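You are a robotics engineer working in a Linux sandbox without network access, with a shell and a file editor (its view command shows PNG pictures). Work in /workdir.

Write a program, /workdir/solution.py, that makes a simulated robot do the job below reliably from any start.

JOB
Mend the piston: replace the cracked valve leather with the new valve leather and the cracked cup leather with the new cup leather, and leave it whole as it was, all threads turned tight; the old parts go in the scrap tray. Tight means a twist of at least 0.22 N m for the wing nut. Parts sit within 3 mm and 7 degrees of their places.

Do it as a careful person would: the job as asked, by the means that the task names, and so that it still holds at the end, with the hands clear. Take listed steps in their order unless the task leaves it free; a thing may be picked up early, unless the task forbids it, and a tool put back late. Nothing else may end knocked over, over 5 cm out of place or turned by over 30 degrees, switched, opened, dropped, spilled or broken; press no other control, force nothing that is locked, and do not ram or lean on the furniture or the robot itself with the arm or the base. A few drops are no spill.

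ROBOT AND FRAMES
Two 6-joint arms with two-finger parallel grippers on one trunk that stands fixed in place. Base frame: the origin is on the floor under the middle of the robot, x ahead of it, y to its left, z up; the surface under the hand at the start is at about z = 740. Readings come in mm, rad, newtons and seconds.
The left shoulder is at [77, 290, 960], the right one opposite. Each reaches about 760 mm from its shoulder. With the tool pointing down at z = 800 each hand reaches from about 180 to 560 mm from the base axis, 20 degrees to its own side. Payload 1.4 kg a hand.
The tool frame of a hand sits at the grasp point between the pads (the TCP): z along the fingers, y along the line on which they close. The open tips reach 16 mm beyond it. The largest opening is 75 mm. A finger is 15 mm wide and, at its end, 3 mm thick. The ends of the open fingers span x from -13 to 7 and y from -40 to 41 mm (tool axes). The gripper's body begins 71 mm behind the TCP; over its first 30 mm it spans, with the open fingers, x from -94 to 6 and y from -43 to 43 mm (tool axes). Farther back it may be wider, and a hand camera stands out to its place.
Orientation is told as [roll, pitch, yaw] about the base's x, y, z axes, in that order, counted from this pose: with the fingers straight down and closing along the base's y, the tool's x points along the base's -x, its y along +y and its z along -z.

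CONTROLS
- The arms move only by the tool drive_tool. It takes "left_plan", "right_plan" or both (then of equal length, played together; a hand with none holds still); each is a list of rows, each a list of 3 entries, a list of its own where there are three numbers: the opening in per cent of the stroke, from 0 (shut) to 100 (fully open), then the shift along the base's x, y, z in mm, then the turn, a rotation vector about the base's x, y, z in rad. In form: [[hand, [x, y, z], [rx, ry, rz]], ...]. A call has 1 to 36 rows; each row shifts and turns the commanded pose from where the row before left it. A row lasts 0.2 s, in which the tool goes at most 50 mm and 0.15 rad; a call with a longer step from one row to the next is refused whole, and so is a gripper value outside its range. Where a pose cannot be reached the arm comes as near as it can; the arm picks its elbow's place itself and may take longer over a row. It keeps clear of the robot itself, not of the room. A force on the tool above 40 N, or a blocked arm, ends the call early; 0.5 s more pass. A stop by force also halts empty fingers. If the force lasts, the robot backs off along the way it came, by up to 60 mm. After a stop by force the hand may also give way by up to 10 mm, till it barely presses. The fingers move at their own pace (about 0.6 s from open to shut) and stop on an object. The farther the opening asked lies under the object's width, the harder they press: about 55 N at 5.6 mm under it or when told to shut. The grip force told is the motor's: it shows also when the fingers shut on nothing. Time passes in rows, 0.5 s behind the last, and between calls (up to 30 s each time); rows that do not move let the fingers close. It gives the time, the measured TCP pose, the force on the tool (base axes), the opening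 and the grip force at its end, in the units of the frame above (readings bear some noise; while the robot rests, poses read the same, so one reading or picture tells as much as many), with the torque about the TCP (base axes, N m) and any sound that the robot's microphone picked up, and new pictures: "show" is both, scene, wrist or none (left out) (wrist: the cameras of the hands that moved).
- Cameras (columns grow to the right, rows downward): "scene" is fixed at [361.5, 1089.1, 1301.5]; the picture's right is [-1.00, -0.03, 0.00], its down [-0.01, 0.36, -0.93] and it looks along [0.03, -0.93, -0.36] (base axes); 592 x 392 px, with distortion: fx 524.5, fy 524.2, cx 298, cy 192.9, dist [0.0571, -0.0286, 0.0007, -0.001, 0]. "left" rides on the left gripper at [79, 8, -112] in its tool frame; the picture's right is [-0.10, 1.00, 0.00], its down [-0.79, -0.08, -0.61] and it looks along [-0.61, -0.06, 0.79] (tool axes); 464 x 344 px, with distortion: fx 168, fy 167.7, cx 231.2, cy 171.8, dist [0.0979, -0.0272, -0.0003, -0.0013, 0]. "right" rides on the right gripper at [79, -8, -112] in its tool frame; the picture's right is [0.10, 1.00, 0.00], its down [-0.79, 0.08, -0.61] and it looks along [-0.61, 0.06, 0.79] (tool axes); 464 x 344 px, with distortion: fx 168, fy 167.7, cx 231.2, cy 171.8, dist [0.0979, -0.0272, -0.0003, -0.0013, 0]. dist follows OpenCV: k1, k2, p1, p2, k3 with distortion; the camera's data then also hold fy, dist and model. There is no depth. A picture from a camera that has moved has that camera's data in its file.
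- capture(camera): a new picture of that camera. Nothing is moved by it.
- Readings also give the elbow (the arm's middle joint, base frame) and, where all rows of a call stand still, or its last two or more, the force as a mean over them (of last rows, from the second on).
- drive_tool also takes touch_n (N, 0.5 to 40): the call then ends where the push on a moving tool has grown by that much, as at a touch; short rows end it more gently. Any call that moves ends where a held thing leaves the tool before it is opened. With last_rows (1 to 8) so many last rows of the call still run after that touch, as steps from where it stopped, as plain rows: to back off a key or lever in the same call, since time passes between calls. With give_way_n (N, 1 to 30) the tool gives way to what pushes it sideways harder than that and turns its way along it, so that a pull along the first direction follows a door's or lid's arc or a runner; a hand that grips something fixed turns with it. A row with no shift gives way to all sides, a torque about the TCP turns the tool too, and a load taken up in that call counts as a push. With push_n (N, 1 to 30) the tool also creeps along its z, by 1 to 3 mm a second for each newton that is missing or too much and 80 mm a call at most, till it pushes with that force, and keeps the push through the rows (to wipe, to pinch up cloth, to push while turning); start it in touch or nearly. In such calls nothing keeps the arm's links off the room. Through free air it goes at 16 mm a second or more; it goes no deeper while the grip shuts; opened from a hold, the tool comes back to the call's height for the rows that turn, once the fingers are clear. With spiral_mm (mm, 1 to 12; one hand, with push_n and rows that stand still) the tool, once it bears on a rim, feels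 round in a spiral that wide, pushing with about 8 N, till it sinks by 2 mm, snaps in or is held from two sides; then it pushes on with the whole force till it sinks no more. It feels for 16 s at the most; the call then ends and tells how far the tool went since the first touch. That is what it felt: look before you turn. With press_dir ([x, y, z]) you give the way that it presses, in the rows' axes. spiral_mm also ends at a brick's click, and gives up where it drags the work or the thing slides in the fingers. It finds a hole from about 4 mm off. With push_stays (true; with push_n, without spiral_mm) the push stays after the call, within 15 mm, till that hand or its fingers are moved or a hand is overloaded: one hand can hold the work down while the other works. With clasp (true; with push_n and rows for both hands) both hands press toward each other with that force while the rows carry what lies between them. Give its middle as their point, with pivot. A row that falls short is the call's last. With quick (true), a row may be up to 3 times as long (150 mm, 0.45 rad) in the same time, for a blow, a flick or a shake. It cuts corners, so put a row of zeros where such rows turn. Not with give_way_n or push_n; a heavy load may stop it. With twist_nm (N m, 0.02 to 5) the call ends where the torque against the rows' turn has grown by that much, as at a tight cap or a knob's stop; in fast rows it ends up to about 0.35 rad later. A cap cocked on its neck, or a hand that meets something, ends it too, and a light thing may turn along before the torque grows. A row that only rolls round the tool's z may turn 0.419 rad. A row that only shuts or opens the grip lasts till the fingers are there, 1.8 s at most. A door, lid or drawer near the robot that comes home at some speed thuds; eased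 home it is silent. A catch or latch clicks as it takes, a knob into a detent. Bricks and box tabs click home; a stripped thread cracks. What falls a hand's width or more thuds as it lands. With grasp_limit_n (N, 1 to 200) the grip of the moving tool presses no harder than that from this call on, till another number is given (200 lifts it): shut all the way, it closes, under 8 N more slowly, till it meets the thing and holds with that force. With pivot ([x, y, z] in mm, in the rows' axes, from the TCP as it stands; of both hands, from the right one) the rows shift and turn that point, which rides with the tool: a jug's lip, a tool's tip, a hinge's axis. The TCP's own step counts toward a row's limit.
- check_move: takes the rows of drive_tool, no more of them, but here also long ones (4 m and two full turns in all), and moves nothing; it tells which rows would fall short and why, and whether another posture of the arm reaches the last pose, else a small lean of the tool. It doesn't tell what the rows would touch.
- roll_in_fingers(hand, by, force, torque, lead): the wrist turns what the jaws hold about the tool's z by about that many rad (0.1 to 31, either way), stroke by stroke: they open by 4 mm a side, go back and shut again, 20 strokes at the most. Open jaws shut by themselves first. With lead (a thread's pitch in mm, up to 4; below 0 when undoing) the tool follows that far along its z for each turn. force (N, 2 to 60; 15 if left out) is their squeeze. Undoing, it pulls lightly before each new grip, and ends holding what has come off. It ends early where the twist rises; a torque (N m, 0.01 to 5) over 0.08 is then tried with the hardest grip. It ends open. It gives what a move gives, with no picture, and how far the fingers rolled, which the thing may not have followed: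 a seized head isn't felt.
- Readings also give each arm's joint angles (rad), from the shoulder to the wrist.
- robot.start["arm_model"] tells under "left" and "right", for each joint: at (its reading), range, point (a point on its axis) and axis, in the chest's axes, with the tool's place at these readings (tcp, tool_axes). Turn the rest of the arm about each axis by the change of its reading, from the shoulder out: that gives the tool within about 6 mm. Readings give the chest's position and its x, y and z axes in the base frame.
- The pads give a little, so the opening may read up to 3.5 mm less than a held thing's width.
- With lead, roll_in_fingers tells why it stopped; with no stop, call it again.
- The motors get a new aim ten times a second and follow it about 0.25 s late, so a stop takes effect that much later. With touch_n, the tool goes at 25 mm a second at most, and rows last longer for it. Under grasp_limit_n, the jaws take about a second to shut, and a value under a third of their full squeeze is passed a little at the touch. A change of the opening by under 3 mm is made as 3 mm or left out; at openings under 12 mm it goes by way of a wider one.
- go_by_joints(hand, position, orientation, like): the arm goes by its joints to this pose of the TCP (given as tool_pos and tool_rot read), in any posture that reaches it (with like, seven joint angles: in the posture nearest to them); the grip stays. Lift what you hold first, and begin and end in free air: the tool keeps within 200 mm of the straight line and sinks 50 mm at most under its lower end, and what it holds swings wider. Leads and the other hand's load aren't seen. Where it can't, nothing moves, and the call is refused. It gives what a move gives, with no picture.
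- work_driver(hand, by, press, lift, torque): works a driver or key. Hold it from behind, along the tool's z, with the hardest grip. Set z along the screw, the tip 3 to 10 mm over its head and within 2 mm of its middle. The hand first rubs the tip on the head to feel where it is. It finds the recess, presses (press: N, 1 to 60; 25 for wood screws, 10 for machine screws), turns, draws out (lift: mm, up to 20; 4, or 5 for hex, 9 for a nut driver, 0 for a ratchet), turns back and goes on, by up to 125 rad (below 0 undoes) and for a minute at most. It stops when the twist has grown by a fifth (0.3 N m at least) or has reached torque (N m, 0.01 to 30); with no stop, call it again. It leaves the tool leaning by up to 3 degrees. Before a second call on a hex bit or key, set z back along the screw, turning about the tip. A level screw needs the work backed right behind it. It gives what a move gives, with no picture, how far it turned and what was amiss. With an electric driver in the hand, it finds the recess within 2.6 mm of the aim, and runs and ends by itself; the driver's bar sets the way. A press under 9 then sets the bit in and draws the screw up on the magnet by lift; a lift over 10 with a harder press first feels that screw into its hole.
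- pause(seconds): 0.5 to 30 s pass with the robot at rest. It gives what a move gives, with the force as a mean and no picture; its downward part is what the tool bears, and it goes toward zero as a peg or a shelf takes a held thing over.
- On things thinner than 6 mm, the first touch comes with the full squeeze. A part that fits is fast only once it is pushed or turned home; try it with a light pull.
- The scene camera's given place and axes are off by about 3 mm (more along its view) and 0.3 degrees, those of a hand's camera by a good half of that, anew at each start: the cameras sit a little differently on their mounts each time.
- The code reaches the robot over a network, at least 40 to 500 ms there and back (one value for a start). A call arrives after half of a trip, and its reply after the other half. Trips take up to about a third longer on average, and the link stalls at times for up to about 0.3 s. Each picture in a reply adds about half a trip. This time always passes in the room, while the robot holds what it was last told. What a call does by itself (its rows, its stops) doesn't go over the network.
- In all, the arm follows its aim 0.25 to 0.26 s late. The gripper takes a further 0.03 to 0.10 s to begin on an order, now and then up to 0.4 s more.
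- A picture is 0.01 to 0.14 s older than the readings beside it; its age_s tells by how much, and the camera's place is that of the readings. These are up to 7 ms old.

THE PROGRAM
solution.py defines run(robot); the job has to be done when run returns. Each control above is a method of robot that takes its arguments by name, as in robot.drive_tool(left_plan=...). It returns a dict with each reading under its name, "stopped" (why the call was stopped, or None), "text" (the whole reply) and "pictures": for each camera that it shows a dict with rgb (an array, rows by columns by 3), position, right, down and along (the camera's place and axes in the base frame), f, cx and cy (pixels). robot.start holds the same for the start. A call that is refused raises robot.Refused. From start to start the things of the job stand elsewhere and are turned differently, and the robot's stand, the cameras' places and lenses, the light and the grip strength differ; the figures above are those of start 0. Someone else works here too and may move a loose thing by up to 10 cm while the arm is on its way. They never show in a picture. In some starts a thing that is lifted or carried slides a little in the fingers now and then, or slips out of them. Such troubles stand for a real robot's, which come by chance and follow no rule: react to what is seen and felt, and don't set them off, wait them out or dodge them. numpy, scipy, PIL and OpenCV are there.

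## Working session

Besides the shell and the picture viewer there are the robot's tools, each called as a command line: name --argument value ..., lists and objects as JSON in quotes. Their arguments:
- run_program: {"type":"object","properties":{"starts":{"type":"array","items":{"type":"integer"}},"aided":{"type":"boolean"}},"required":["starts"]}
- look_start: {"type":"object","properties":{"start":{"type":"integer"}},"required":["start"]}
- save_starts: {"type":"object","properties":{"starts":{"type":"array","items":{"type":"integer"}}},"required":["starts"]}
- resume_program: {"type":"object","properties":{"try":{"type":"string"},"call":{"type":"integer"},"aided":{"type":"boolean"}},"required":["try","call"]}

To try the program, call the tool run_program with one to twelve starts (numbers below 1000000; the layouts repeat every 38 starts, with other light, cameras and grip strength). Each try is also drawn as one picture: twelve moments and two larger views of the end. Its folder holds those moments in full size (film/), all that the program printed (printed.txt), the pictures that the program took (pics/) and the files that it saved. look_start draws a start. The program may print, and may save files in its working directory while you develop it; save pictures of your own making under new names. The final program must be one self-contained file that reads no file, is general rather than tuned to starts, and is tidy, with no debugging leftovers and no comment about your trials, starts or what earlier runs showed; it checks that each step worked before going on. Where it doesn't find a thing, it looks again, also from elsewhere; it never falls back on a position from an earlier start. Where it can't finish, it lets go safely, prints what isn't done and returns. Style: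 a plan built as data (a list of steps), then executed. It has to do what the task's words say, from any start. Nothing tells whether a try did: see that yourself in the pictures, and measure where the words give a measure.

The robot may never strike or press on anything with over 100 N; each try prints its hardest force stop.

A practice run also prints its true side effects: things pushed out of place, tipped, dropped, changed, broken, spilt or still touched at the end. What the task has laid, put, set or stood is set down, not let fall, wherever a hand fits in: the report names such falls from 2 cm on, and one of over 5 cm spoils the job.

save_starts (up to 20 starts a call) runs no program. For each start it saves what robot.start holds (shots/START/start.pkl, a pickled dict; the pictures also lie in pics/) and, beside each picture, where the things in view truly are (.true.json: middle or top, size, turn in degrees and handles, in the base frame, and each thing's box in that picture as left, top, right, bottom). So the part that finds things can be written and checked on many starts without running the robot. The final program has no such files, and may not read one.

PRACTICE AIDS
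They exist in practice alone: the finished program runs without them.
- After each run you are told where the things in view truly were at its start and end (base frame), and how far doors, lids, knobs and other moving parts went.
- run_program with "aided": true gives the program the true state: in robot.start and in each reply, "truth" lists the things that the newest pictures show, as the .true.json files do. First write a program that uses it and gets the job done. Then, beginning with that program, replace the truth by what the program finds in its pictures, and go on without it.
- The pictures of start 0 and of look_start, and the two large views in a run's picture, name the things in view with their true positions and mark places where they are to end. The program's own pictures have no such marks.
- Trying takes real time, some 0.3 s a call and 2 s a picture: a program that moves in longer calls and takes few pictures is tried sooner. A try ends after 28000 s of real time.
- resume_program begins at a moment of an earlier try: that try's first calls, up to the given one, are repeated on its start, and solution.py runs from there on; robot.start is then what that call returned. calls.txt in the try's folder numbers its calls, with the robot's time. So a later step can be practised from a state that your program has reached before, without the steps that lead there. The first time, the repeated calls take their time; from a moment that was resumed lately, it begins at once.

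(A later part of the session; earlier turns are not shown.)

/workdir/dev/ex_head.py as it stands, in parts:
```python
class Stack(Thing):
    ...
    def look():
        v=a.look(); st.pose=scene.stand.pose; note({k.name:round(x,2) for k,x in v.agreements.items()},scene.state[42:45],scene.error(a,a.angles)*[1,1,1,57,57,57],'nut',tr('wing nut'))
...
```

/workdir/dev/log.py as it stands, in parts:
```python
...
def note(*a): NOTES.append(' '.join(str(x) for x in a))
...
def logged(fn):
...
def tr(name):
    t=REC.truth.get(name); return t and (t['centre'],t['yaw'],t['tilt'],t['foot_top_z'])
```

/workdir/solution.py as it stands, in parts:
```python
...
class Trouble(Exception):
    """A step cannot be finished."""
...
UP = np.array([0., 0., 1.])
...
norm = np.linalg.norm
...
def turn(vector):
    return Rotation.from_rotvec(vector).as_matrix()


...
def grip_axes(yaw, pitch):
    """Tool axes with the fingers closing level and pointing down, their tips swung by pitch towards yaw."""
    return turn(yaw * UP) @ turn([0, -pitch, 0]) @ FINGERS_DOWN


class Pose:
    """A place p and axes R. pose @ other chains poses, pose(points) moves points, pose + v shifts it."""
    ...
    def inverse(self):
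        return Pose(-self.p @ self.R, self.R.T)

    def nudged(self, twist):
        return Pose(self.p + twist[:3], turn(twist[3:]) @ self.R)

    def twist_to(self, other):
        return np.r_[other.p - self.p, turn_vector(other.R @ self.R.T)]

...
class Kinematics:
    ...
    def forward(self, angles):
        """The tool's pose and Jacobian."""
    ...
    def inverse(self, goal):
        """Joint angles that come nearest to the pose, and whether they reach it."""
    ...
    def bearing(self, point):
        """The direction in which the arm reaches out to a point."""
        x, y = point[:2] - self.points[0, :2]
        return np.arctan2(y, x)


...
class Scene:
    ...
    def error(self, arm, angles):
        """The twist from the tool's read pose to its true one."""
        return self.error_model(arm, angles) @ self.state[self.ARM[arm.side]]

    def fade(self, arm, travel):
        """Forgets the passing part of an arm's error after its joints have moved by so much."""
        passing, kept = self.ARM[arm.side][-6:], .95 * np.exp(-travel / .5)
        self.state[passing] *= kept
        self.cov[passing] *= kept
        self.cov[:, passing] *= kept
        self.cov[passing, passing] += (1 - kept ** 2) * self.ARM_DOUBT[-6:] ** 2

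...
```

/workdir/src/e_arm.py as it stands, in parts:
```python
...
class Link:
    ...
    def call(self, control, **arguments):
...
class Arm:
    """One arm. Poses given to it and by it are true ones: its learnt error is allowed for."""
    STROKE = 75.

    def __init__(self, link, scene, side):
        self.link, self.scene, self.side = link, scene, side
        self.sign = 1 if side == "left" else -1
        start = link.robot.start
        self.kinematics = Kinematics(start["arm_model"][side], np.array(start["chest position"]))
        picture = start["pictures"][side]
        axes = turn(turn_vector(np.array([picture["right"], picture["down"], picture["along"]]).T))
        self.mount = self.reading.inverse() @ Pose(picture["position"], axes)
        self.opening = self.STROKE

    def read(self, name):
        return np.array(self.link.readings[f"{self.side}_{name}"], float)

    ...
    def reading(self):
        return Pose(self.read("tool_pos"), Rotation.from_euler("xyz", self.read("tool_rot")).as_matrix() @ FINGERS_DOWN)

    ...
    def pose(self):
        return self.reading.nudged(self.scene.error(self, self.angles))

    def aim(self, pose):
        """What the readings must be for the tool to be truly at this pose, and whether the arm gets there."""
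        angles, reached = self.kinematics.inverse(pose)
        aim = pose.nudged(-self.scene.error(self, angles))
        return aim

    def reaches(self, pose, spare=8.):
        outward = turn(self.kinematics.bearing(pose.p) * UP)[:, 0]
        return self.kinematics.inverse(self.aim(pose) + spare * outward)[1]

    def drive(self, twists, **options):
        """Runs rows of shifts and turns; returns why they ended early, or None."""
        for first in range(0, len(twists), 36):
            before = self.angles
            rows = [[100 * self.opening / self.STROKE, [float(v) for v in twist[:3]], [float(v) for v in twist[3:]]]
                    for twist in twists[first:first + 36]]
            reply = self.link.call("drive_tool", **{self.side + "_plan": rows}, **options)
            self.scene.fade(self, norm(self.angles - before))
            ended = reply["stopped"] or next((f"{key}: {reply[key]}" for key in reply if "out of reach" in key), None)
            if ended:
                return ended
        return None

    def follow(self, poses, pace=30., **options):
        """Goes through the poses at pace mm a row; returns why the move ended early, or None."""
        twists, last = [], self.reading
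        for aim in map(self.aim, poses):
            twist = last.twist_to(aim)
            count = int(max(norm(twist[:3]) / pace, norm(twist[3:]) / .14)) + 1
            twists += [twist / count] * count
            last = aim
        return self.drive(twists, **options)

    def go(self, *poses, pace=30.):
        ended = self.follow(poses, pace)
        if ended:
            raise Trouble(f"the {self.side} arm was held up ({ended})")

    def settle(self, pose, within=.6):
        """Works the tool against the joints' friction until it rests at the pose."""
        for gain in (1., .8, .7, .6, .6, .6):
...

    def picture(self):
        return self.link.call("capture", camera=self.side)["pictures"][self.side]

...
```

```bash
cd /workdir; python3 - <<'E'
s=open('src/e_arm.py').read()
i=s.index("    def aim(self, pose):"); j=s.index("    def picture(self):")
s=s[:i]+'''    def aim(self, pose):
        """What the readings must be for the tool to be truly at this pose."""
        return pose.nudged(-self.scene.error(self, self.kinematics.inverse(pose)[0]))

    def reaches(self, pose, spare=8.):
        outward = turn(self.kinematics.bearing(pose.p) * UP)[:, 0]
        return self.kinematics.inverse(self.aim(pose) + spare * outward)[1]

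    def rows(self, twists):
        opening = 100 * self.opening / self.STROKE
        return {self.side + "_plan": [[opening, twist[:3].tolist(), twist[3:].tolist()] for twist in twists]}

    def drive(self, twists, **options):
        """Runs rows of shifts and turns; returns why they ended early, or None."""
        for first in range(0, len(twists), 36):
            before, batch = self.angles, twists[first:first + 36]
            reply = self.link.call("drive_tool", **self.rows(batch), **options)
            self.scene.fade(self, norm(self.angles - before))
            ended = reply["stopped"] or next((f"{key}: {reply[key]}" for key in reply if "out of reach" in key), None)
            if ended:
                self.command = self.reading
                return ended
            for twist in batch:
                self.command = self.command.nudged(twist)
        return None

    def follow(self, poses, pace=30., shake=0., rest=0, **options):
        """Goes through the poses at pace mm a row; returns why the move ended early, or None.

        A small shake of the joints keeps their friction from holding the tool off its way; over the rest rows
        at the end it dies away.
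        """
        twists, last = [], self.command
        for aim in map(self.aim, poses):
            twist = last.twist_to(aim)
            count = int(max(norm(twist[:3]) / pace, norm(twist[3:]) / (.06 if shake else .14))) + 1
            twists += [twist / count] * count
            last = aim
        sway = np.r_[[shake] * len(twists), np.linspace(shake or 1, 0, rest)]
        sway = np.diff(np.r_[0, sway[:-1] * (-1) ** np.arange(len(sway) - 1), 0])
        tremor = self.kinematics.forward(self.kinematics.inverse(last)[0])[1] @ self.TREMOR
        return self.drive(np.r_[twists, np.zeros((rest, 6))] + sway[:, None] * tremor, **options)

    def go(self, *poses, **manner):
        ended = self.follow(poses, **manner)
        if ended:
            raise Trouble(f"the {self.side} arm was held up ({ended})")

    def settle(self, pose, within=.7, pace=10.):
        """Brings the tool to rest at a pose in free air, and learns how far off the command it comes to lie."""
        for attempt in range(4):
            self.go(pose, pace=pace, rest=11)
            miss = self.command.twist_to(self.reading)
            if norm(miss[:3]) > 9:
                raise Trouble(f"the {self.side} hand is held off its place")
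            self.command = self.command.nudged(miss * (.7 if norm(miss[:3]) > 1.5 else .4))
            if norm(miss * (1, 1, .5, 30, 30, 10)) < within:
                return

    def grip(self, opening, force=200):
        """Moves the fingers and waits till they stand."""
        self.opening = opening
        for _ in range(4):
            self.drive(np.zeros((1, 6)), grasp_limit_n=force)
            if abs(self.width - opening) < 3 or self.read("grip_force") > 6:
                return

'''+s[j:]
s=s.replace("    STROKE = 75.\n","    STROKE = 75.\n    TREMOR = np.array([.007, .009, -.009, .015, .015, .015])\n").replace("        self.opening = self.STROKE\n","        self.opening = self.STROKE\n        self.command = self.reading\n")
open('src/e_arm.py','w').write(s)
head=open('dev/ex_head.py').read()
open('dev/ex5.py','w').write(head+'''
    def G(p,yaw,tip,hc,pitch=.3):
        R=grip_axes(yaw,pitch); d=(hc-4*np.sin(pitch))/(np.cos(pitch)+.375*np.sin(pitch))
        return Pose(p+(tip+hc)*UP-R@[2-.375*d,0,16-d],R)
    S=lambda z: scene.stand.pose([0,0,z])
    N=lambda y,z: G(S(z),y,7.5,5.5)
    def stroke(y0,y1,z0,z1,**k): return a.follow([N(y,h) for y,h in np.linspace([y0,z0],[y1,z1],int(abs(y1-y0)/.13)+2)[1:]],**k)
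    z=56; A,B=az-1.57,az+1.57
    a.settle(N(y0,z)); look()
    for k in range(16):
        a.settle(N(y0,z),2)
        a.grip(0)
        dz=(B-y0)/6.283*1.5; stroke(y0,B,z,min(z+dz,66)); z=min(z+dz,65)
        if k>9:
            p0=a.pose.p
            e=a.follow([N(B,z+14)],pace=1.5,shake=.7,rest=4); note('pull',k,z,a.pose.p-p0,tr('wing nut'),a.read('ft_force'),e)
            if a.pose.p[2]-p0[2]>7: break
            a.follow([N(B,z)])
        a.grip(62); y0=A; stroke(B,A,z,z)
        if k%4==0: look()
    look()
    park=[S(0)+[-90,-10,0],S(0)+[-90,-90,0],S(0)+[-170,-150,0],S(0)+[-90,-170,0]]
    spec=[('wing nut',7.5,5.5,65,30),('cracked cup leather',1.5,6,41.5,75),('valve seat',1.5,4,34,68),('cracked valve leather',0.3,3,30,68)]
    for i,(name,tip,hc,z,op) in enumerate(spec):
        if i:
            a.opening=op; a.go(G(S(90),az,tip,hc)); look(); a.settle(G(S(z),az,tip,hc)); look(); a.settle(G(S(z),az,tip,hc)); a.grip(0,30); note('GRIP',name,a.width,a.read('grip_force'),tr(name))
            a.go(G(S(80),az,tip,hc),pace=3,shake=.7,rest=4); look(); note('UP',tr(name))
        a.go(G(S(95),az,tip,hc),G(park[i]+95*UP,az,tip,hc),G(park[i]+20*UP,az,tip,hc)); look()
        a.go(G(park[i]-1*UP,az,tip,hc),pace=3,shake=.5,rest=3); note('DOWN',tr(name)); a.grip(op); a.go(G(park[i]+40*UP,az,tip,hc)); look(); note('PARKED',park[i],tr(name))
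        a.go(G(park[i]+95*UP,az,tip,hc))
    a.go(G(S(90),az,0,5)); look(); a.go(G(S(80),az,0,5,.8)); look(); a.go(G(S(90),az+1,0,5)); look(); a.go(G(S(90),az-1,0,5)); look()
    for i,(name,tip,hc,z,op) in list(enumerate(spec))[::-1]:
        a.opening=op; a.go(G(park[i]+95*UP,az,tip,hc),G(park[i]+40*UP,az,tip,hc)); look(); a.settle(G(park[i],az,tip,hc)); a.grip(0,30); note('GRIP',name,a.width,tr(name))
        y=az if i else B
        a.go(G(park[i]+95*UP,az,tip,hc),G(S(95),y,tip,hc)); a.settle(G(S(81),y,tip,hc)); look(); a.settle(G(S(81),y,tip,hc)); note('OVER',tr(name))
        a.go(G(S(66),y,tip,hc),pace=1,shake=.7,rest=4); look(); note('IN',tr(name),a.read('ft_force'),a.command.p-a.reading.p)
        if a.reading.p[2]-a.command.p[2]>5:
            a.go(*[G(S(67)+r*np.array([np.cos(t),np.sin(t),0]),y,tip,hc) for r,t in zip(np.r_[np.linspace(1,7,30),4,2,0],np.arange(33)*.8)]); look(); note('IN2',tr(name),a.read('ft_force'),a.command.p-a.reading.p)
            if a.reading.p[2]-a.command.p[2]>5: return
        a.go(G(S(z-2),y,tip,hc),pace=3,shake=.7,rest=4); note('SEATED',tr(name),a.command.p-a.reading.p)
        if i: a.grip(op); a.go(G(S(95),az,tip,hc)); look()
    a.grip(0); z=65
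    for k in range(17):
        pr=3 if k<2 else 0
        e=stroke(B,A,z-pr,z-.75-pr,twist_nm=.3); z=max(z-.75,56)
        note('ON',k,z,e,tr('wing nut'),a.read('wrist_torque'),np.degrees(a.pose.yaw).round(1))
        if e: break
        a.grip(62); stroke(A,B,z,z)
        if k%4==0: look()
        a.settle(N(B,z),2); a.grip(0)
    y=a.pose.yaw
    for i in range(12):
        a.follow([N(y-.04*i,z)]); note('MORE',np.degrees(a.pose.yaw).round(1),tr('wing nut'),a.read('wrist_torque'),a.read('ft_force'),a.width)
    a.grip(62); a.go(N(y,95)); look()
run=logged(main)
''')
E
cat src/[a-e]_*.py dev/log.py dev/ex5.py > solution.py
```

```text
(no output)
```

run_program --starts '[2]' --aided true

```text
start 2: the program ran to its end; ended at 256 s after 92 calls; force stops 0; side effects: none; picture: runs/008_start2/film.png
truly, at the start (base frame, mm): new valve leather middle [417.0, 148.0, 772.0], turned -102.0 degrees; valve seat middle [435.0, -70.0, 783.0], turned -90.0 degrees; new cup leather middle [355.0, 225.0, 747.0], turned -74.0 degrees; wing nut middle [435.0, -70.0, 808.0], turned -90.0 degrees; cracked valve leather middle [435.0, -70.0, 772.0], turned -90.0 degrees; cracked cup leather middle [435.0, -70.0, 789.0], turned -90.0 degrees; scrap tray top [455.0, -255.0, 744.0], turned -90.0 degrees; peg board middle [459.0, 139.0, 759.0], turned -102.0 degrees; scrap tray middle [455.0, -255.0, 754.0], turned -90.0 degrees; pump piston leaflet middle [691.0, -201.0, 873.0], turned -92.0 degrees
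truly, at the end (base frame, mm): new valve leather middle [417.0, 148.0, 772.0], turned -102.0 degrees; valve seat middle [436.0, -70.0, 783.0], turned -90.0 degrees; new cup leather middle [355.0, 225.0, 747.0], turned -74.0 degrees; wing nut middle [391.0, -64.0, 763.0], turned -123.0 degrees; cracked valve leather middle [435.0, -70.0, 772.0], turned -90.0 degrees; cracked cup leather middle [436.0, -70.0, 789.0], turned -90.0 degrees; scrap tray top [455.0, -255.0, 744.0], turned -90.0 degrees; scrap tray middle [455.0, -255.0, 754.0], turned -90.0 degrees; peg board middle [459.0, 139.0, 759.0], turned -102.0 degrees; pump piston leaflet middle [691.0, -201.0, 873.0], turned -92.0 degrees
^^^^^^^^^^^^^^^^^^^^^^^^^^^^^^^^^^^^^^^^^^^^
  File "solution.py", line 622, in go
    raise Trouble(f"the {self.side} arm was held up ({ended})")
<run_path>.Trouble: the right arm was held up (stopped in row 16 (right hand): the held thing left the tool; the commanded pose is now the measured one)
```

```bash
cd /workdir; D=$(ls -d runs/* | tail -1); grep -E "^([A-Z]|pull)" $D/notes.txt | cut -c1-250 | sed -E 's/(\.[0-9]{2})[0-9]+/\1/g; s/\.0\b//g'; grep -o "\[('.*" $D/notes.txt | sort | uniq -c | head -5
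```

```text
pull 10 63.62 [-0.14 -0.81  1.4 ] ([435, -70, 816], -60, 0, [804, 828]) [ 0.   1.1 -6.5] None
pull 11 64.37 [-0.82 -0.08  1.15] ([435, -70, 816], 120, 0, [804, 828]) [-1.1  0.2 -3.4] None
pull 12 65 [-1.34 -0.54  9.39] ([433, -70, 827], -60, 1, [814, 840]) [-0.2  0.4 -0.3] None
Traceback (most recent call last):
```

```bash
cd /workdir && ls && ls runs runs/008_start2 runs/008_start2/pics && cat runs/008_start2/notes.txt | tail -60
```

```text
dev
pics
runs
shots
solution.py
src
start0
tmp
runs:
003_start22
004_start22
004_start3
004_start5
005_start2
006_start2
007_start2
007_start22
008_start2

runs/008_start2:
calls.txt
film
film.png
log.pkl
notes.txt
pics
printed.txt
solution.py

runs/008_start2/pics:
000_left.json
000_left.png
000_right.json
000_right.png
000_scene.json
000_scene.png
003_left.json
003_left.png
004_left.json
004_left.png
005_right.json
005_right.png
007_right.json
007_right.png
010_right.json
010_right.png
013_right.json
013_right.png
016_right.json
016_right.png
018_right.json
018_right.png
024_right.json
024_right.png
032_right.json
032_right.png
061_right.json
061_right.png
089_right.json
089_right.png
118_right.json
118_right.png
   #49 t121.7 r 25r g0 d[-2.1 -6.6  1.1] rz3.14  -> [432.6, -76.2, 823.5] F [-6.8, -2.0, -0.3] Tz -0.09 w 16.3 59.2  
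   #50 t122.9 r 1r g62 d[0. 0. 0.] rz0.00 {'grasp_limit_n': 200} -> [433.0, -75.4, 825.0] F [-0.9, -0.5, -0.7] Tz 0.02 w 61.8 0.1  
   #51 t128.6 r 25r g62 d[ 2.8  6.7 -0.6] rz-3.14  -> [437.8, -68.0, 826.8] F [4.0, 3.1, -0.7] Tz 0.03 w 61.8 0.0  
   #52 t131.7 r 12r g62 d[ 0. -0. -0.] rz0.00  -> [435.8, -68.7, 824.9] F [-0.5, 0.4, -0.7] Tz 0.02 w 61.8 0.0  
   #53 t132.9 r 1r g0 d[0. 0. 0.] rz0.00 {'grasp_limit_n': 200} -> [435.4, -68.7, 824.9] F [-0.6, 0.2, 0.5] Tz 0.06 w 16.3 58.9  
   #54 t138.6 r 25r g0 d[-2.2 -6.6  0. ] rz3.14  -> [432.9, -75.6, 826.3] F [-2.7, -1.6, 0.1] Tz -0.07 w 16.3 58.9  
   #55 t139.6 r 1r g62 d[0. 0. 0.] rz0.00 {'grasp_limit_n': 200} -> [434.5, -75.4, 826.1] F [-0.8, -0.4, 0.1] Tz -0.05 w 61.4 0.0  
   #56 t145.3 r 25r g62 d[ 2.3  6.8 -0.4] rz-3.14  -> [436.8, -69.5, 827.5] F [2.1, 0.6, -0.6] Tz 0.0 w 61.4 0.1  
   #57 t148.3 r 12r g62 d[ 0. -0. -0.] rz0.00  -> [436.6, -68.4, 825.7] F [-1.2, -0.7, 0.5] Tz -0.04 w 61.4 0.2  
   #58 t149.5 r 1r g0 d[0. 0. 0.] rz0.00 {'grasp_limit_n': 200} -> [436.0, -69.4, 825.6] F [-0.9, -0.2, 0.1] Tz 0.04 w 16.3 59.1  
   #59 t155.2 r 25r g0 d[-2.8 -6.8 -0. ] rz3.14  -> [433.0, -75.9, 826.2] F [-0.7, 0.3, 0.4] Tz -0.1 w 16.3 59.1  
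   #60 t156.4 r 1r g62 d[0. 0. 0.] rz0.00 {'grasp_limit_n': 200} -> [433.7, -74.4, 826.6] F [0.1, -0.7, 0.1] Tz 0.03 w 61.8 0.0  
   #61 t162.1 r 25r g62 d[ 2.3  6.8 -0.4] rz-3.14  -> [436.2, -68.7, 826.9] F [-0.2, -0.6, 0.8] Tz 0.04 w 61.8 0.1  
   #62 t165.2 r 12r g62 d[0. 0. 0.] rz-0.00  -> [436.7, -69.0, 826.1] F [0.6, 1.5, 0.1] Tz -0.02 w 61.8 0.0  
   #63 t166.4 r 1r g0 d[0. 0. 0.] rz0.00 {'grasp_limit_n': 200} -> [435.9, -69.4, 825.8] F [0.9, 0.5, 1.6] Tz 0.0 w 16.3 59.0  
   #64 t172.2 r 25r g0 d[-2.8 -6.4  0.2] rz3.14  -> [433.6, -75.8, 827.0] F [4.2, 2.4, 0.1] Tz -0.07 w 16.3 58.8  
   #65 t173.4 r 1r g62 d[0. 0. 0.] rz0.00 {'grasp_limit_n': 200} -> [433.7, -75.2, 826.6] F [0.5, 0.8, -0.3] Tz -0.01 w 62.2 0.0  
   #66 t179.1 r 25r g62 d[ 2.3  6.8 -0.4] rz-3.14  -> [435.2, -68.3, 826.5] F [-4.4, -2.7, -0.3] Tz 0.06 w 62.2 0.1  
   #67 capture right
{"piston's stand": 0.94, 'scrap tray': 0.98, 'peg board': 0.41} [439.08 -73.07   0.01] [ 1.98 -1.36  0.97 -1.96 -0.6   5.11] nut ([435.0, -70.0, 814.0], -61.0, 0, [802.0, 826.0])
   #68 t182.3 r 12r g62 d[-0.5 -0.4  0.1] rz-0.00  -> [433.8, -69.5, 824.2] F [0.1, 0.3, 0.1] Tz -0.01 w 62.2 0.0  
   #69 t183.6 r 1r g0 d[0. 0. 0.] rz0.00 {'grasp_limit_n': 200} -> [435.2, -68.7, 824.1] F [1.0, 1.0, -0.1] Tz 0.02 w 16.3 58.8  
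   #70 t189.2 r 25r g0 d[-1.1 -6.2  2.1] rz3.14  -> [433.3, -77.1, 825.4] F [-0.4, 0.4, -0.3] Tz -0.06 w 16.3 59.2  
   #71 t190.5 r 1r g62 d[0. 0. 0.] rz0.00 {'grasp_limit_n': 200} -> [433.9, -75.7, 827.4] F [-0.7, 0.0, 0.1] Tz -0.01 w 62.2 0.1  
   #72 t196.1 r 25r g62 d[ 2.6  6.9 -0.5] rz-3.14  -> [436.9, -67.3, 830.0] F [0.4, -1.2, 2.0] Tz 0.05 w 62.2 0.1  
   #73 t199.2 r 12r g62 d[ 0.  0. -0.] rz0.00  -> [435.6, -68.2, 826.9] F [0.0, 0.4, -0.1] Tz 0.01 w 62.2 0.1  
   #74 t200.4 r 1r g0 d[0. 0. 0.] rz0.00 {'grasp_limit_n': 200} -> [435.1, -67.7, 827.1] F [-0.6, 0.6, 1.6] Tz 0.02 w 16.3 58.7  
   #75 t206.1 r 25r g0 d[-2.2 -6.8  0.9] rz3.14  -> [433.1, -76.4, 827.8] F [-6.6, -2.8, 0.1] Tz -0.11 w 16.3 59.0  
   #76 t209.5 r 14r g0 d[ 0.  0. 14.] rz0.00  -> [433.0, -77.2, 829.3] F [0.0, 1.1, -6.5] Tz -0.02 w 16.3 59.5  
pull 10 63.62332083405632 [-0.14 -0.81  1.4 ] ([435.0, -70.0, 816.0], -60.0, 0, [804.0, 828.0]) [ 0.   1.1 -6.5] None
   #77 t210.3 r 1r g0 d[ -0.  -0. -14.] rz-0.00  -> [434.5, -76.9, 828.4] F [3.9, 2.4, 2.9] Tz 0.07 w 16.3 59.0  
   #78 t211.6 r 1r g62 d[0. 0. 0.] rz0.00 {'grasp_limit_n': 200} -> [431.7, -77.1, 826.5] F [-2.0, -0.6, 1.0] Tz 0.02 w 61.8 0.1  
   #79 t217.2 r 25r g62 d[ 2.3  6.6 -0.5] rz-3.14  -> [436.3, -69.1, 830.9] F [-2.7, -2.6, -0.6] Tz 0.07 w 61.8 0.1  
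   #80 t220.3 r 12r g62 d[ 0.  0. -0.] rz0.00  -> [436.6, -67.8, 829.6] F [1.1, 0.4, -0.2] Tz -0.03 w 61.8 0.1  
   #81 t221.5 r 1r g0 d[0. 0. 0.] rz0.00 {'grasp_limit_n': 200} -> [435.2, -68.5, 829.4] F [0.2, 0.5, 0.1] Tz 0.03 w 16.3 58.7  
   #82 t227.4 r 25r g0 d[-2.8 -7.2 -0.6] rz3.14  -> [433.5, -76.5, 830.1] F [-7.1, -3.0, 0.6] Tz -0.08 w 16.3 58.7  
   #83 t230.8 r 14r g0 d[ 0.  0. 14.] rz0.00  -> [432.7, -76.6, 831.3] F [-1.1, 0.2, -3.4] Tz 0.02 w 16.3 58.9  
pull 11 64.3729627248728 [-0.82 -0.08  1.15] ([435.0, -70.0, 816.0], 120.0, 0, [804.0, 828.0]) [-1.1  0.2 -3.4] None
   #84 t231.6 r 1r g0 d[ -0.  -0. -14.] rz-0.00  -> [434.0, -76.5, 830.6] F [5.2, 1.4, 1.2] Tz -0.03 w 16.3 58.8  
   #85 t232.9 r 1r g62 d[0. 0. 0.] rz0.00 {'grasp_limit_n': 200} -> [432.5, -76.5, 827.4] F [0.7, 0.3, 1.3] Tz 0.0 w 61.8 0.2  
   #86 t238.6 r 25r g62 d[ 2.3  6.6 -0.5] rz-3.14  -> [435.4, -69.0, 830.2] F [-3.5, -3.5, -0.4] Tz 0.05 w 61.8 0.0  
   #87 t241.6 r 12r g62 d[-0.  0.  0.] rz-0.00  -> [435.4, -68.9, 828.5] F [1.1, 0.9, -0.3] Tz -0.02 w 61.8 0.1  
   #88 t242.8 r 1r g0 d[0. 0. 0.] rz0.00 {'grasp_limit_n': 200} -> [435.8, -69.2, 828.5] F [1.4, 0.6, 1.0] Tz -0.06 w 16.3 58.8  
   #89 t248.5 r 25r g0 d[-2.1 -6.5  0.9] rz3.14  -> [432.9, -74.9, 830.1] F [4.8, 2.0, 0.8] Tz -0.03 w 16.3 59.0  
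   #90 t251.9 r 14r g0 d[ 0.   0.  13.9] rz0.00  -> [431.6, -75.4, 839.6] F [-0.2, 0.4, -0.3] Tz 0.02 w 16.3 59.1  
pull 12 65 [-1.34 -0.54  9.39] ([433.0, -70.0, 827.0], -60.0, 1, [814.0, 840.0]) [-0.2  0.4 -0.3] None
   #91 capture right
{"piston's stand": 0.84, 'peg board': 0.42} [439.02 -73.16   0.01] [ 7.88 -0.74 -0.38 -0.88 -1.97  5.02] nut ([433.0, -70.0, 827.0], -60.0, 1, [814.0, 840.0])
   #92 t256.4 r 19r g0 d[-93.6  -6.  -58.6] rz-1.56  -> [345.2, -79.5, 858.6] F [0.1, 0.3, -0.3] Tz 0.0 w 0.0 40.4 stopped in row 16 (right hand): the held thing left the tool; the commanded pose is now the measured one [('stopped in row 16 (right hand)', 'the held thing left the tool; the commanded pose is now the measured one')]
Traceback (most recent call last):
  File "solution.py", line 687, in run
    try: fn(REC)
         ~~^^^^^
  File "solution.py", line 753, in main
    a.go(G(S(95),az,tip,hc),G(park[i]+95*UP,az,tip,hc),G(park[i]+20*UP,az,tip,hc)); look()
    ~~~~^^^^^^^^^^^^^^^^^^^^^^^^^^^^^^^^^^^^^^^^^^^^^^^^^^^^^^^^^^^^^^^^^^^^^^^^^^
  File "solution.py", line 622, in go
    raise Trouble(f"the {self.side} arm was held up ({ended})")
<run_path>.Trouble: the right arm was held up (stopped in row 16 (right hand): the held thing left the tool; the commanded pose is now the measured one)
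```

```bash
cd /workdir && cat src/a_geometry.py src/b_edges.py
```

```text
"""Mends the pump piston: takes it apart, scraps the cracked leathers and builds it up with the new ones.

The arms' readings are millimetres and degrees off, so the hand cameras locate the hands: outlines of known
things are fitted to the edges in each picture, and a Kalman filter learns each arm's error from these fits.
Lengths are in mm, angles in rad, forces in N.
"""
from dataclasses import dataclass

import cv2
import numpy as np
from scipy.spatial.transform import Rotation


class Trouble(Exception):
    """A step cannot be finished."""


# ---------------------------------------------------------------- geometry

UP = np.array([0., 0., 1.])
FINGERS_DOWN = np.diag([-1., 1., -1.])
norm = np.linalg.norm


def unit(v):
    return v / (norm(v, axis=-1, keepdims=True) + 1e-12)


def turn(vector):
    return Rotation.from_rotvec(vector).as_matrix()


def turn_vector(matrix):
    return Rotation.from_matrix(matrix).as_rotvec()


def wrap(angle, period=2 * np.pi):
    return (angle + period / 2) % period - period / 2


def grip_axes(yaw, pitch):
    """Tool axes with the fingers closing level and pointing down, their tips swung by pitch towards yaw."""
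    return turn(yaw * UP) @ turn([0, -pitch, 0]) @ FINGERS_DOWN


class Pose:
    """A place p and axes R. pose @ other chains poses, pose(points) moves points, pose + v shifts it."""

    def __init__(self, p, R=None):
        self.p = np.array(p, float)
        self.R = np.eye(3) if R is None else R

    def __call__(self, points):
        return np.asarray(points, float) @ self.R.T + self.p

    def __matmul__(self, other):
        return Pose(self(other.p), self.R @ other.R)

    def __add__(self, shift):
        return Pose(self.p + shift, self.R)

    def inverse(self):
        return Pose(-self.p @ self.R, self.R.T)

    def nudged(self, twist):
        return Pose(self.p + twist[:3], turn(twist[3:]) @ self.R)

    def twist_to(self, other):
        return np.r_[other.p - self.p, turn_vector(other.R @ self.R.T)]

    def swung(self, pivot, vector):
        """This pose turned by a rotation vector about a point."""
        rotation = turn(vector)
        return Pose(pivot + rotation @ (self.p - pivot), rotation @ self.R)

    @property
    def yaw(self):
        return np.arctan2(-self.R[0, 1], self.R[1, 1])

    @property
    def tilt(self):
        return np.arccos(np.clip(self.R[2, 2], -1, 1))


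class Kinematics:
    """Forward and inverse kinematics of one arm, from robot.start["arm_model"]."""
    JOINTS = [0, 1, 3, 4, 5, 6]

    def __init__(self, model, chest):
        self.at = np.array(model["at"])[self.JOINTS]
        self.low, self.high = np.array(model["range"])[self.JOINTS].T
        self.points = np.array(model["point"])[self.JOINTS] + chest
        self.axes = unit(np.array(model["axis"])[self.JOINTS])
        self.skews = np.array([np.cross(np.eye(3), axis) for axis in self.axes])
        self.tool = Pose(np.array(model["tcp"]) + chest, turn(turn_vector(np.array(model["tool_axes"]).T)))

    def forward(self, angles):
        """The tool's pose and Jacobian."""
        link, axes, points = Pose([0, 0, 0]), [], []
        for angle, point, axis, skew in zip(angles - self.at, self.points, self.axes, self.skews):
            axes.append(link.R @ axis)
            points.append(link(point))
            rotation = np.eye(3) + np.sin(angle) * skew + (1 - np.cos(angle)) * skew @ skew
            link = link @ Pose(point - rotation @ point, rotation)
        tool = link @ self.tool
        return tool, np.c_[np.cross(axes, tool.p - np.array(points)), axes].T

    def inverse(self, goal):
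        """Joint angles that come nearest to the pose, and whether they reach it."""
        angles = np.array([0., .6, 1.4, .8, 1.57, 0.])
        weights = np.array([1., 1., 1., 200., 200., 200.])
        for _ in range(20):
            tool, jacobian = self.forward(angles)
            miss = tool.twist_to(goal) * weights
            if norm(miss) < .5:
                return angles, True
            jacobian = jacobian * weights[:, None]
            step = np.linalg.solve(jacobian.T @ jacobian + 60 * np.eye(6), jacobian.T @ miss)
            angles = np.clip(angles + step / max(1., 2 * abs(step).max()), self.low + .03, self.high - .03)
        return angles, False

    def bearing(self, point):
        """The direction in which the arm reaches out to a point."""
        x, y = point[:2] - self.points[0, :2]
        return np.arctan2(y, x)


# ---------------------------------------------------------------- edges in pictures

# How a thing differs from what lies beside it: weights on log brightness, log red/green and log green/blue.
GREEN, RED, RUDDY = (-.15, -1., -.2), (0., .6, -.4), (-.3, 1.5, 0.)
STEEL, PALE, BRASS = (.5, .3, 0.), (.3, -1.5, .5), (0., .3, .5)
GREY, DARK, ANY = (-.1, -.3, -.6), (-.5, 0., -.3), (0., 0., 0.)


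class Edges:
    """Samples of an outline: point, tangent, outward direction and contrast; a view adds where they show."""

    def __init__(self, **columns):
        self.__dict__.update(columns)

    @classmethod
    def along(cls, points, tangents, outward, contrast):
        columns = np.broadcast_arrays(*(np.asarray(c, float) for c in (points, tangents, outward, contrast)))
        return cls(**dict(zip(("point", "tangent", "outward", "contrast"), columns)))

    @classmethod
    def join(cls, pieces):
        return cls(**{name: np.concatenate([vars(piece)[name] for piece in pieces]) for name in vars(pieces[0])})

    def __getitem__(self, which):
        return Edges(**{name: column[which] for name, column in vars(self).items()})

    def __len__(self):
        return len(self.point)


def ring(radius, z, contrast, count=32, centre=(0, 0)):
    angles = np.arange(count) * 2 * np.pi / count
    outward = np.c_[np.cos(angles), np.sin(angles), np.zeros(count)]
    return Edges.along(np.r_[centre, z] + radius * outward, np.cross(UP, outward), outward, contrast)


def frame(half_x, half_y, z, contrast, corner=4, count=20):
    sides = []
    for outward in np.array([(1, 0, 0), (0, 1, 0), (-1, 0, 0), (0, -1, 0)]):
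        tangent = np.cross(UP, outward)
        distance, half = (half_x, half_y) if outward[0] else (half_y, half_x)
        points = z * UP + distance * outward + np.linspace(corner - half, half - corner, count)[:, None] * tangent
        sides.append(Edges.along(points, tangent, outward, contrast))
    return Edges.join(sides)


def facing(edges, eye):
    return ((eye - edges.point) * edges.outward).sum(1) > 0


def silhouette(foot, top, eye):
    """The outline of an upright solid: the foot of the walls that face the eye, the top of the others."""
    return Edges.join([foot[facing(foot, eye)], top[~facing(top, eye)]])


def behind_drum(points, eye, radius, foot, top):
    """Which points are hidden from the eye by an upright cylinder round the z axis."""
    rays = eye - points
    first, last = np.sort(np.clip((np.array([[foot], [top]]) - points[:, 2]) / (rays[:, 2] + 1e-9), 0, 1), 0)
    nearest = np.clip(-(points * rays)[:, :2].sum(1) / ((rays[:, :2] ** 2).sum(1) + 1e-9), first, last)
    return (norm((points + nearest[:, None] * rays)[:, :2], axis=1) < radius) & (last > 0)


def tones(rgb):
    red, green, blue = np.moveaxis(np.log(rgb + 8), -1, 0)
    return np.stack([(red + green) / 2, red - green, green - blue], -1)


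def finger_outline(opening):
    """The fingers' edges as the hand camera sees them, in the tool frame."""
    back_z, front_z = np.arange(14., -40, -4), np.arange(10., -33, -6)
    thickness = np.interp(-back_z, [-14, -10, 14, 18, 38], [1.8, 2.6, 5.5, 6.55, 13.3])
    pad = np.interp(-front_z, [-10, 2, 32], [-.45, -.7, .15])
    pieces = []
    for side in (-1, 1):
        back = np.c_[7 + .065 * (16 - back_z), side * (opening / 2 + thickness), back_z]
        front = np.c_[-3 - .75 * (16 - front_z), side * (opening / 2 + pad), front_z]
        pieces += [Edges.along(back, unit(np.gradient(back, axis=0)), (0, side, 0), DARK),
                   Edges.along(front, unit(np.gradient(front, axis=0)), (0, -side, 0), DARK),
                   Edges.along([(5.7, side * (opening / 2 + 1.3), 16)] * 3, (0, 1, 0), (1, 0, 0), DARK)]
    return Edges.join(pieces)


class View:
    """A hand camera's picture. eye is the camera's pose, as well as it is known."""
    FINGER_HULL = np.array([(7, 0, 16), (7, 2, 16), (-3, 0, 16), (12, 20, -48), (12, 28, -64), (-60, 0, -60)])

    def __init__(self, picture, mount, opening):
        self.rgb = np.asarray(picture["rgb"], np.float32)
        self.focal = np.array([picture["f"], picture.get("fy", picture["f"])])
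        self.centre = np.array([picture["cx"], picture["cy"]])
        self.distortion = picture.get("dist", np.zeros(5))
        self.eye = mount
        hand = np.zeros(self.rgb.shape[:2], np.uint8)
        solids = [(self.FINGER_HULL + (0, opening / 2, 0)) * (1, side, 1) for side in (-1, 1)]
        solids.append([(12, y, z) for y in (-66, 66) for z in (-60, -120)])
        for solid in solids:
            cv2.fillConvexPoly(hand, cv2.convexHull(self.project(solid).round().astype(np.int32)), 1)
        hand[[0, -1]] = hand[:, [0, -1]] = 1
        self.room = cv2.distanceTransform(1 - hand, cv2.DIST_L2, 3)

    def project(self, points):
        x, y, depth = np.moveaxis((np.asarray(points) - self.eye.p) @ self.eye.R, -1, 0)
        x, y = x / np.maximum(depth, 1e-3), y / np.maximum(depth, 1e-3)
        k1, k2, p1, p2, k3 = self.distortion
        r2 = np.minimum(x * x + y * y, 3.5)
        gain = 1 + r2 * (k1 + r2 * (k2 + r2 * k3)) + np.clip(2 * (p1 * y + p2 * x), -.1, .1)
        return np.stack([x * gain + p2 * r2, y * gain + p1 * r2], -1) * self.focal + self.centre

    @staticmethod
    def sample(image, pixels):
        pixels = np.clip(pixels, -9, 9999).astype(np.float32)
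        return cv2.remap(image, pixels[..., 0], pixels[..., 1], cv2.INTER_LINEAR, borderMode=cv2.BORDER_REPLICATE)

    def place(self, edges, pose, margin=3.):
        """The samples of a thing at this pose that lie in the picture, clear of the hand, with pixels and normals."""
        edges = edges[:]
        edges.pixel = self.project(pose(edges.point))
        tangent = unit(self.project(pose(edges.point + .1 * edges.tangent)) - edges.pixel)
        outward = self.project(pose(edges.point + .1 * edges.outward)) - edges.pixel
        edges.normal = tangent[:, ::-1] * (-1, 1)
        edges.normal[(edges.normal * outward).sum(1) < 0] *= -1
        return edges[self.sample(self.room, edges.pixel[None])[0] >= margin] if len(edges) else edges

    def scan(self, edges, reach):
        """Along each sample's normal in half pixels: offsets, strength of an edge of its kind there, colours."""
        offsets = np.arange(-reach - 3, reach + 3.1, .5)
        line = edges.pixel[:, None] + offsets[:, None] * edges.normal[:, None]
        aside = (edges.normal[:, ::-1] * (-1, 1))[:, None]
        colours = sum(self.sample(self.rgb, line + k * aside) for k in (-1, 0, 1)) / 3
        tone = tones(colours)
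        steps = tone[:, 3:-9] - tone[:, 9:-3]
        strength = np.where(edges.contrast.any(1)[:, None], (steps * edges.contrast[:, None]).sum(-1),
                            norm(steps * (.6, 1.5, 1.), axis=-1))
        return offsets[6:-6], strength, colours

    def match(self, edges, reach):
        """Notes for each placed sample the edge found within reach, and how clear it is (0 to 1)."""
        offsets, strength, colours = self.scan(edges, reach)
        rows = np.arange(len(edges))
        best = (strength * np.exp(-.5 * (offsets / reach) ** 2)).argmax(1)
        near = colours[rows[:, None], best[:, None] + np.arange(13)]
        level = (near * (near[:, 1:4].mean(1) - near[:, 9:12].mean(1))[:, None]).sum(-1)
        slope = level[:, :-3] - level[:, 3:]
        peak = slope[:, 1:-1].argmax(1) + 1
        before, at, after = (slope[rows, peak + k] for k in (-1, 0, 1))
        fine = peak - 4.5 + np.clip(.5 * (before - after) / (before - 2 * at + after - 1e-6), -1, 1)
        edges.found = edges.pixel + (offsets[best] + fine / 2)[:, None] * edges.normal
        edges.clarity = np.clip((strength[rows, best] - .03) / .12, 0, 1)
        return edges

    def misfit(self, edges, pose):
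        """The matched samples' distances from their edges in pixels, and how a twist of the thing changes them."""
        points = pose(edges.point)
        probes = points + .01 * np.r_[np.zeros((1, 3)), np.eye(3)][:, None]
        distance = ((self.project(probes) - edges.found) * edges.normal).sum(-1)
        slope = (distance[1:] - distance[0]).T / .01
        return distance[0], np.c_[slope, np.cross(points - pose.p, slope)]

    def agreement(self, edges, pose):
        """The share of the matched samples that lie on a clear edge."""
        return float(np.mean(edges.clarity * np.exp(-.5 * (self.misfit(edges, pose)[0] / .8) ** 2)))

    def fit(self, outline, guess, leeway, reaches=(5, 3, 2), margin=3.):
        """The pose near the guess at which outline(pose) fits best, its agreement and the number of samples seen.

        leeway tells how far the guess may be off: three shifts and three turns.
        """
        pose, stiffness = guess, np.diag(1. / np.square(leeway))
        for reach in reaches:
            edges = self.place(outline(pose), pose, margin)
            if len(edges) < 10:
                return guess, 0., 0
            self.match(edges, reach)
            for tolerance in (.5, .3, .2):
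                distance, jacobian = self.misfit(edges, pose)
                weighted = jacobian.T * 4 * edges.clarity / (1 + (distance / (tolerance * reach)) ** 2)
                pose = pose.nudged(-np.linalg.solve(weighted @ jacobian + stiffness,
                                                    weighted @ distance + stiffness @ guess.twist_to(pose)))
        return pose, self.agreement(edges, pose), len(edges)

    def best_swing(self, edges, span):
        """The turn of the camera, of up to span pixels, that lays the placed samples on edges best."""
        offsets, strength, _ = self.scan(edges, 2 * span)
        x, y = ((edges.pixel - self.centre) / self.focal).T
        flow = np.array([[x * y, 1 + y * y], [-1 - x * x, -x * y], [y, -x]])
        steps = np.linspace(-span, span, 2 * int(min(span, 14)) + 1)
        swings = np.stack(np.meshgrid(steps, steps, np.linspace(-span, span, 9)), -1).reshape(-1, 3)
        index = (swings @ (flow * edges.normal.T).sum(1) - offsets[0]) * 2
        index = np.clip(index.round().astype(int), 0, len(offsets) - 1)
        score = np.clip(strength, 0, .25)[np.arange(len(edges)), index].mean(1)
        return self.eye.R @ swings[(score - .004 * norm(swings, axis=1) / span).argmax()] / self.focal[0]

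    def candidates(self, outline, yaws, blur, count):
        """Poses on the table at which a flat outline lies on edges of its kind, the likeliest first."""
        cell = max(blur / 2, 1.5)
        xs, ys = np.arange(*WORK_AREA[0], cell), np.arange(*WORK_AREA[1], cell)
        grid = np.stack(np.broadcast_arrays(xs[:, None], ys, TABLE + outline.point[0, 2]), -1)
        pixels = self.project(grid)
        tone = (tones(self.sample(self.rgb, pixels)) @ outline.contrast[0]).astype(np.float32)
        seen = self.sample(self.room, pixels) > 3
        slopes = [cv2.GaussianBlur(slope * seen, (0, 0), blur / cell) for slope in np.gradient(tone)]
        scale = np.hypot(*slopes) + .05 * cell / blur
        half = int(norm(outline.point[:, :2], axis=1).max() / cell) + 1
        scores = []
        for yaw in yaws:
            cells = (outline.point @ turn(yaw * UP).T / cell).round().astype(int) + half
            kernel = np.zeros((2 * half + 1, 2 * half + 1, 3), np.float32)
            np.add.at(kernel, (cells[:, 0], cells[:, 1]), -outline.outward @ turn(yaw * UP).T)
            scores.append(sum(cv2.filter2D(slopes[k] / scale, -1, kernel[..., k], borderType=cv2.BORDER_CONSTANT)
                              for k in (0, 1)))
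        score, which = np.max(scores, 0), np.argmax(scores, 0)
        poses = []
        for _ in range(count):
            i, j = np.unravel_index(score.argmax(), score.shape)
            poses.append(Pose([xs[i], ys[j], TABLE], turn(yaws[which[i, j]] * UP)))
            cv2.circle(score, (int(j), int(i)), int(15 / cell), -1e9, -1)
        return poses
```

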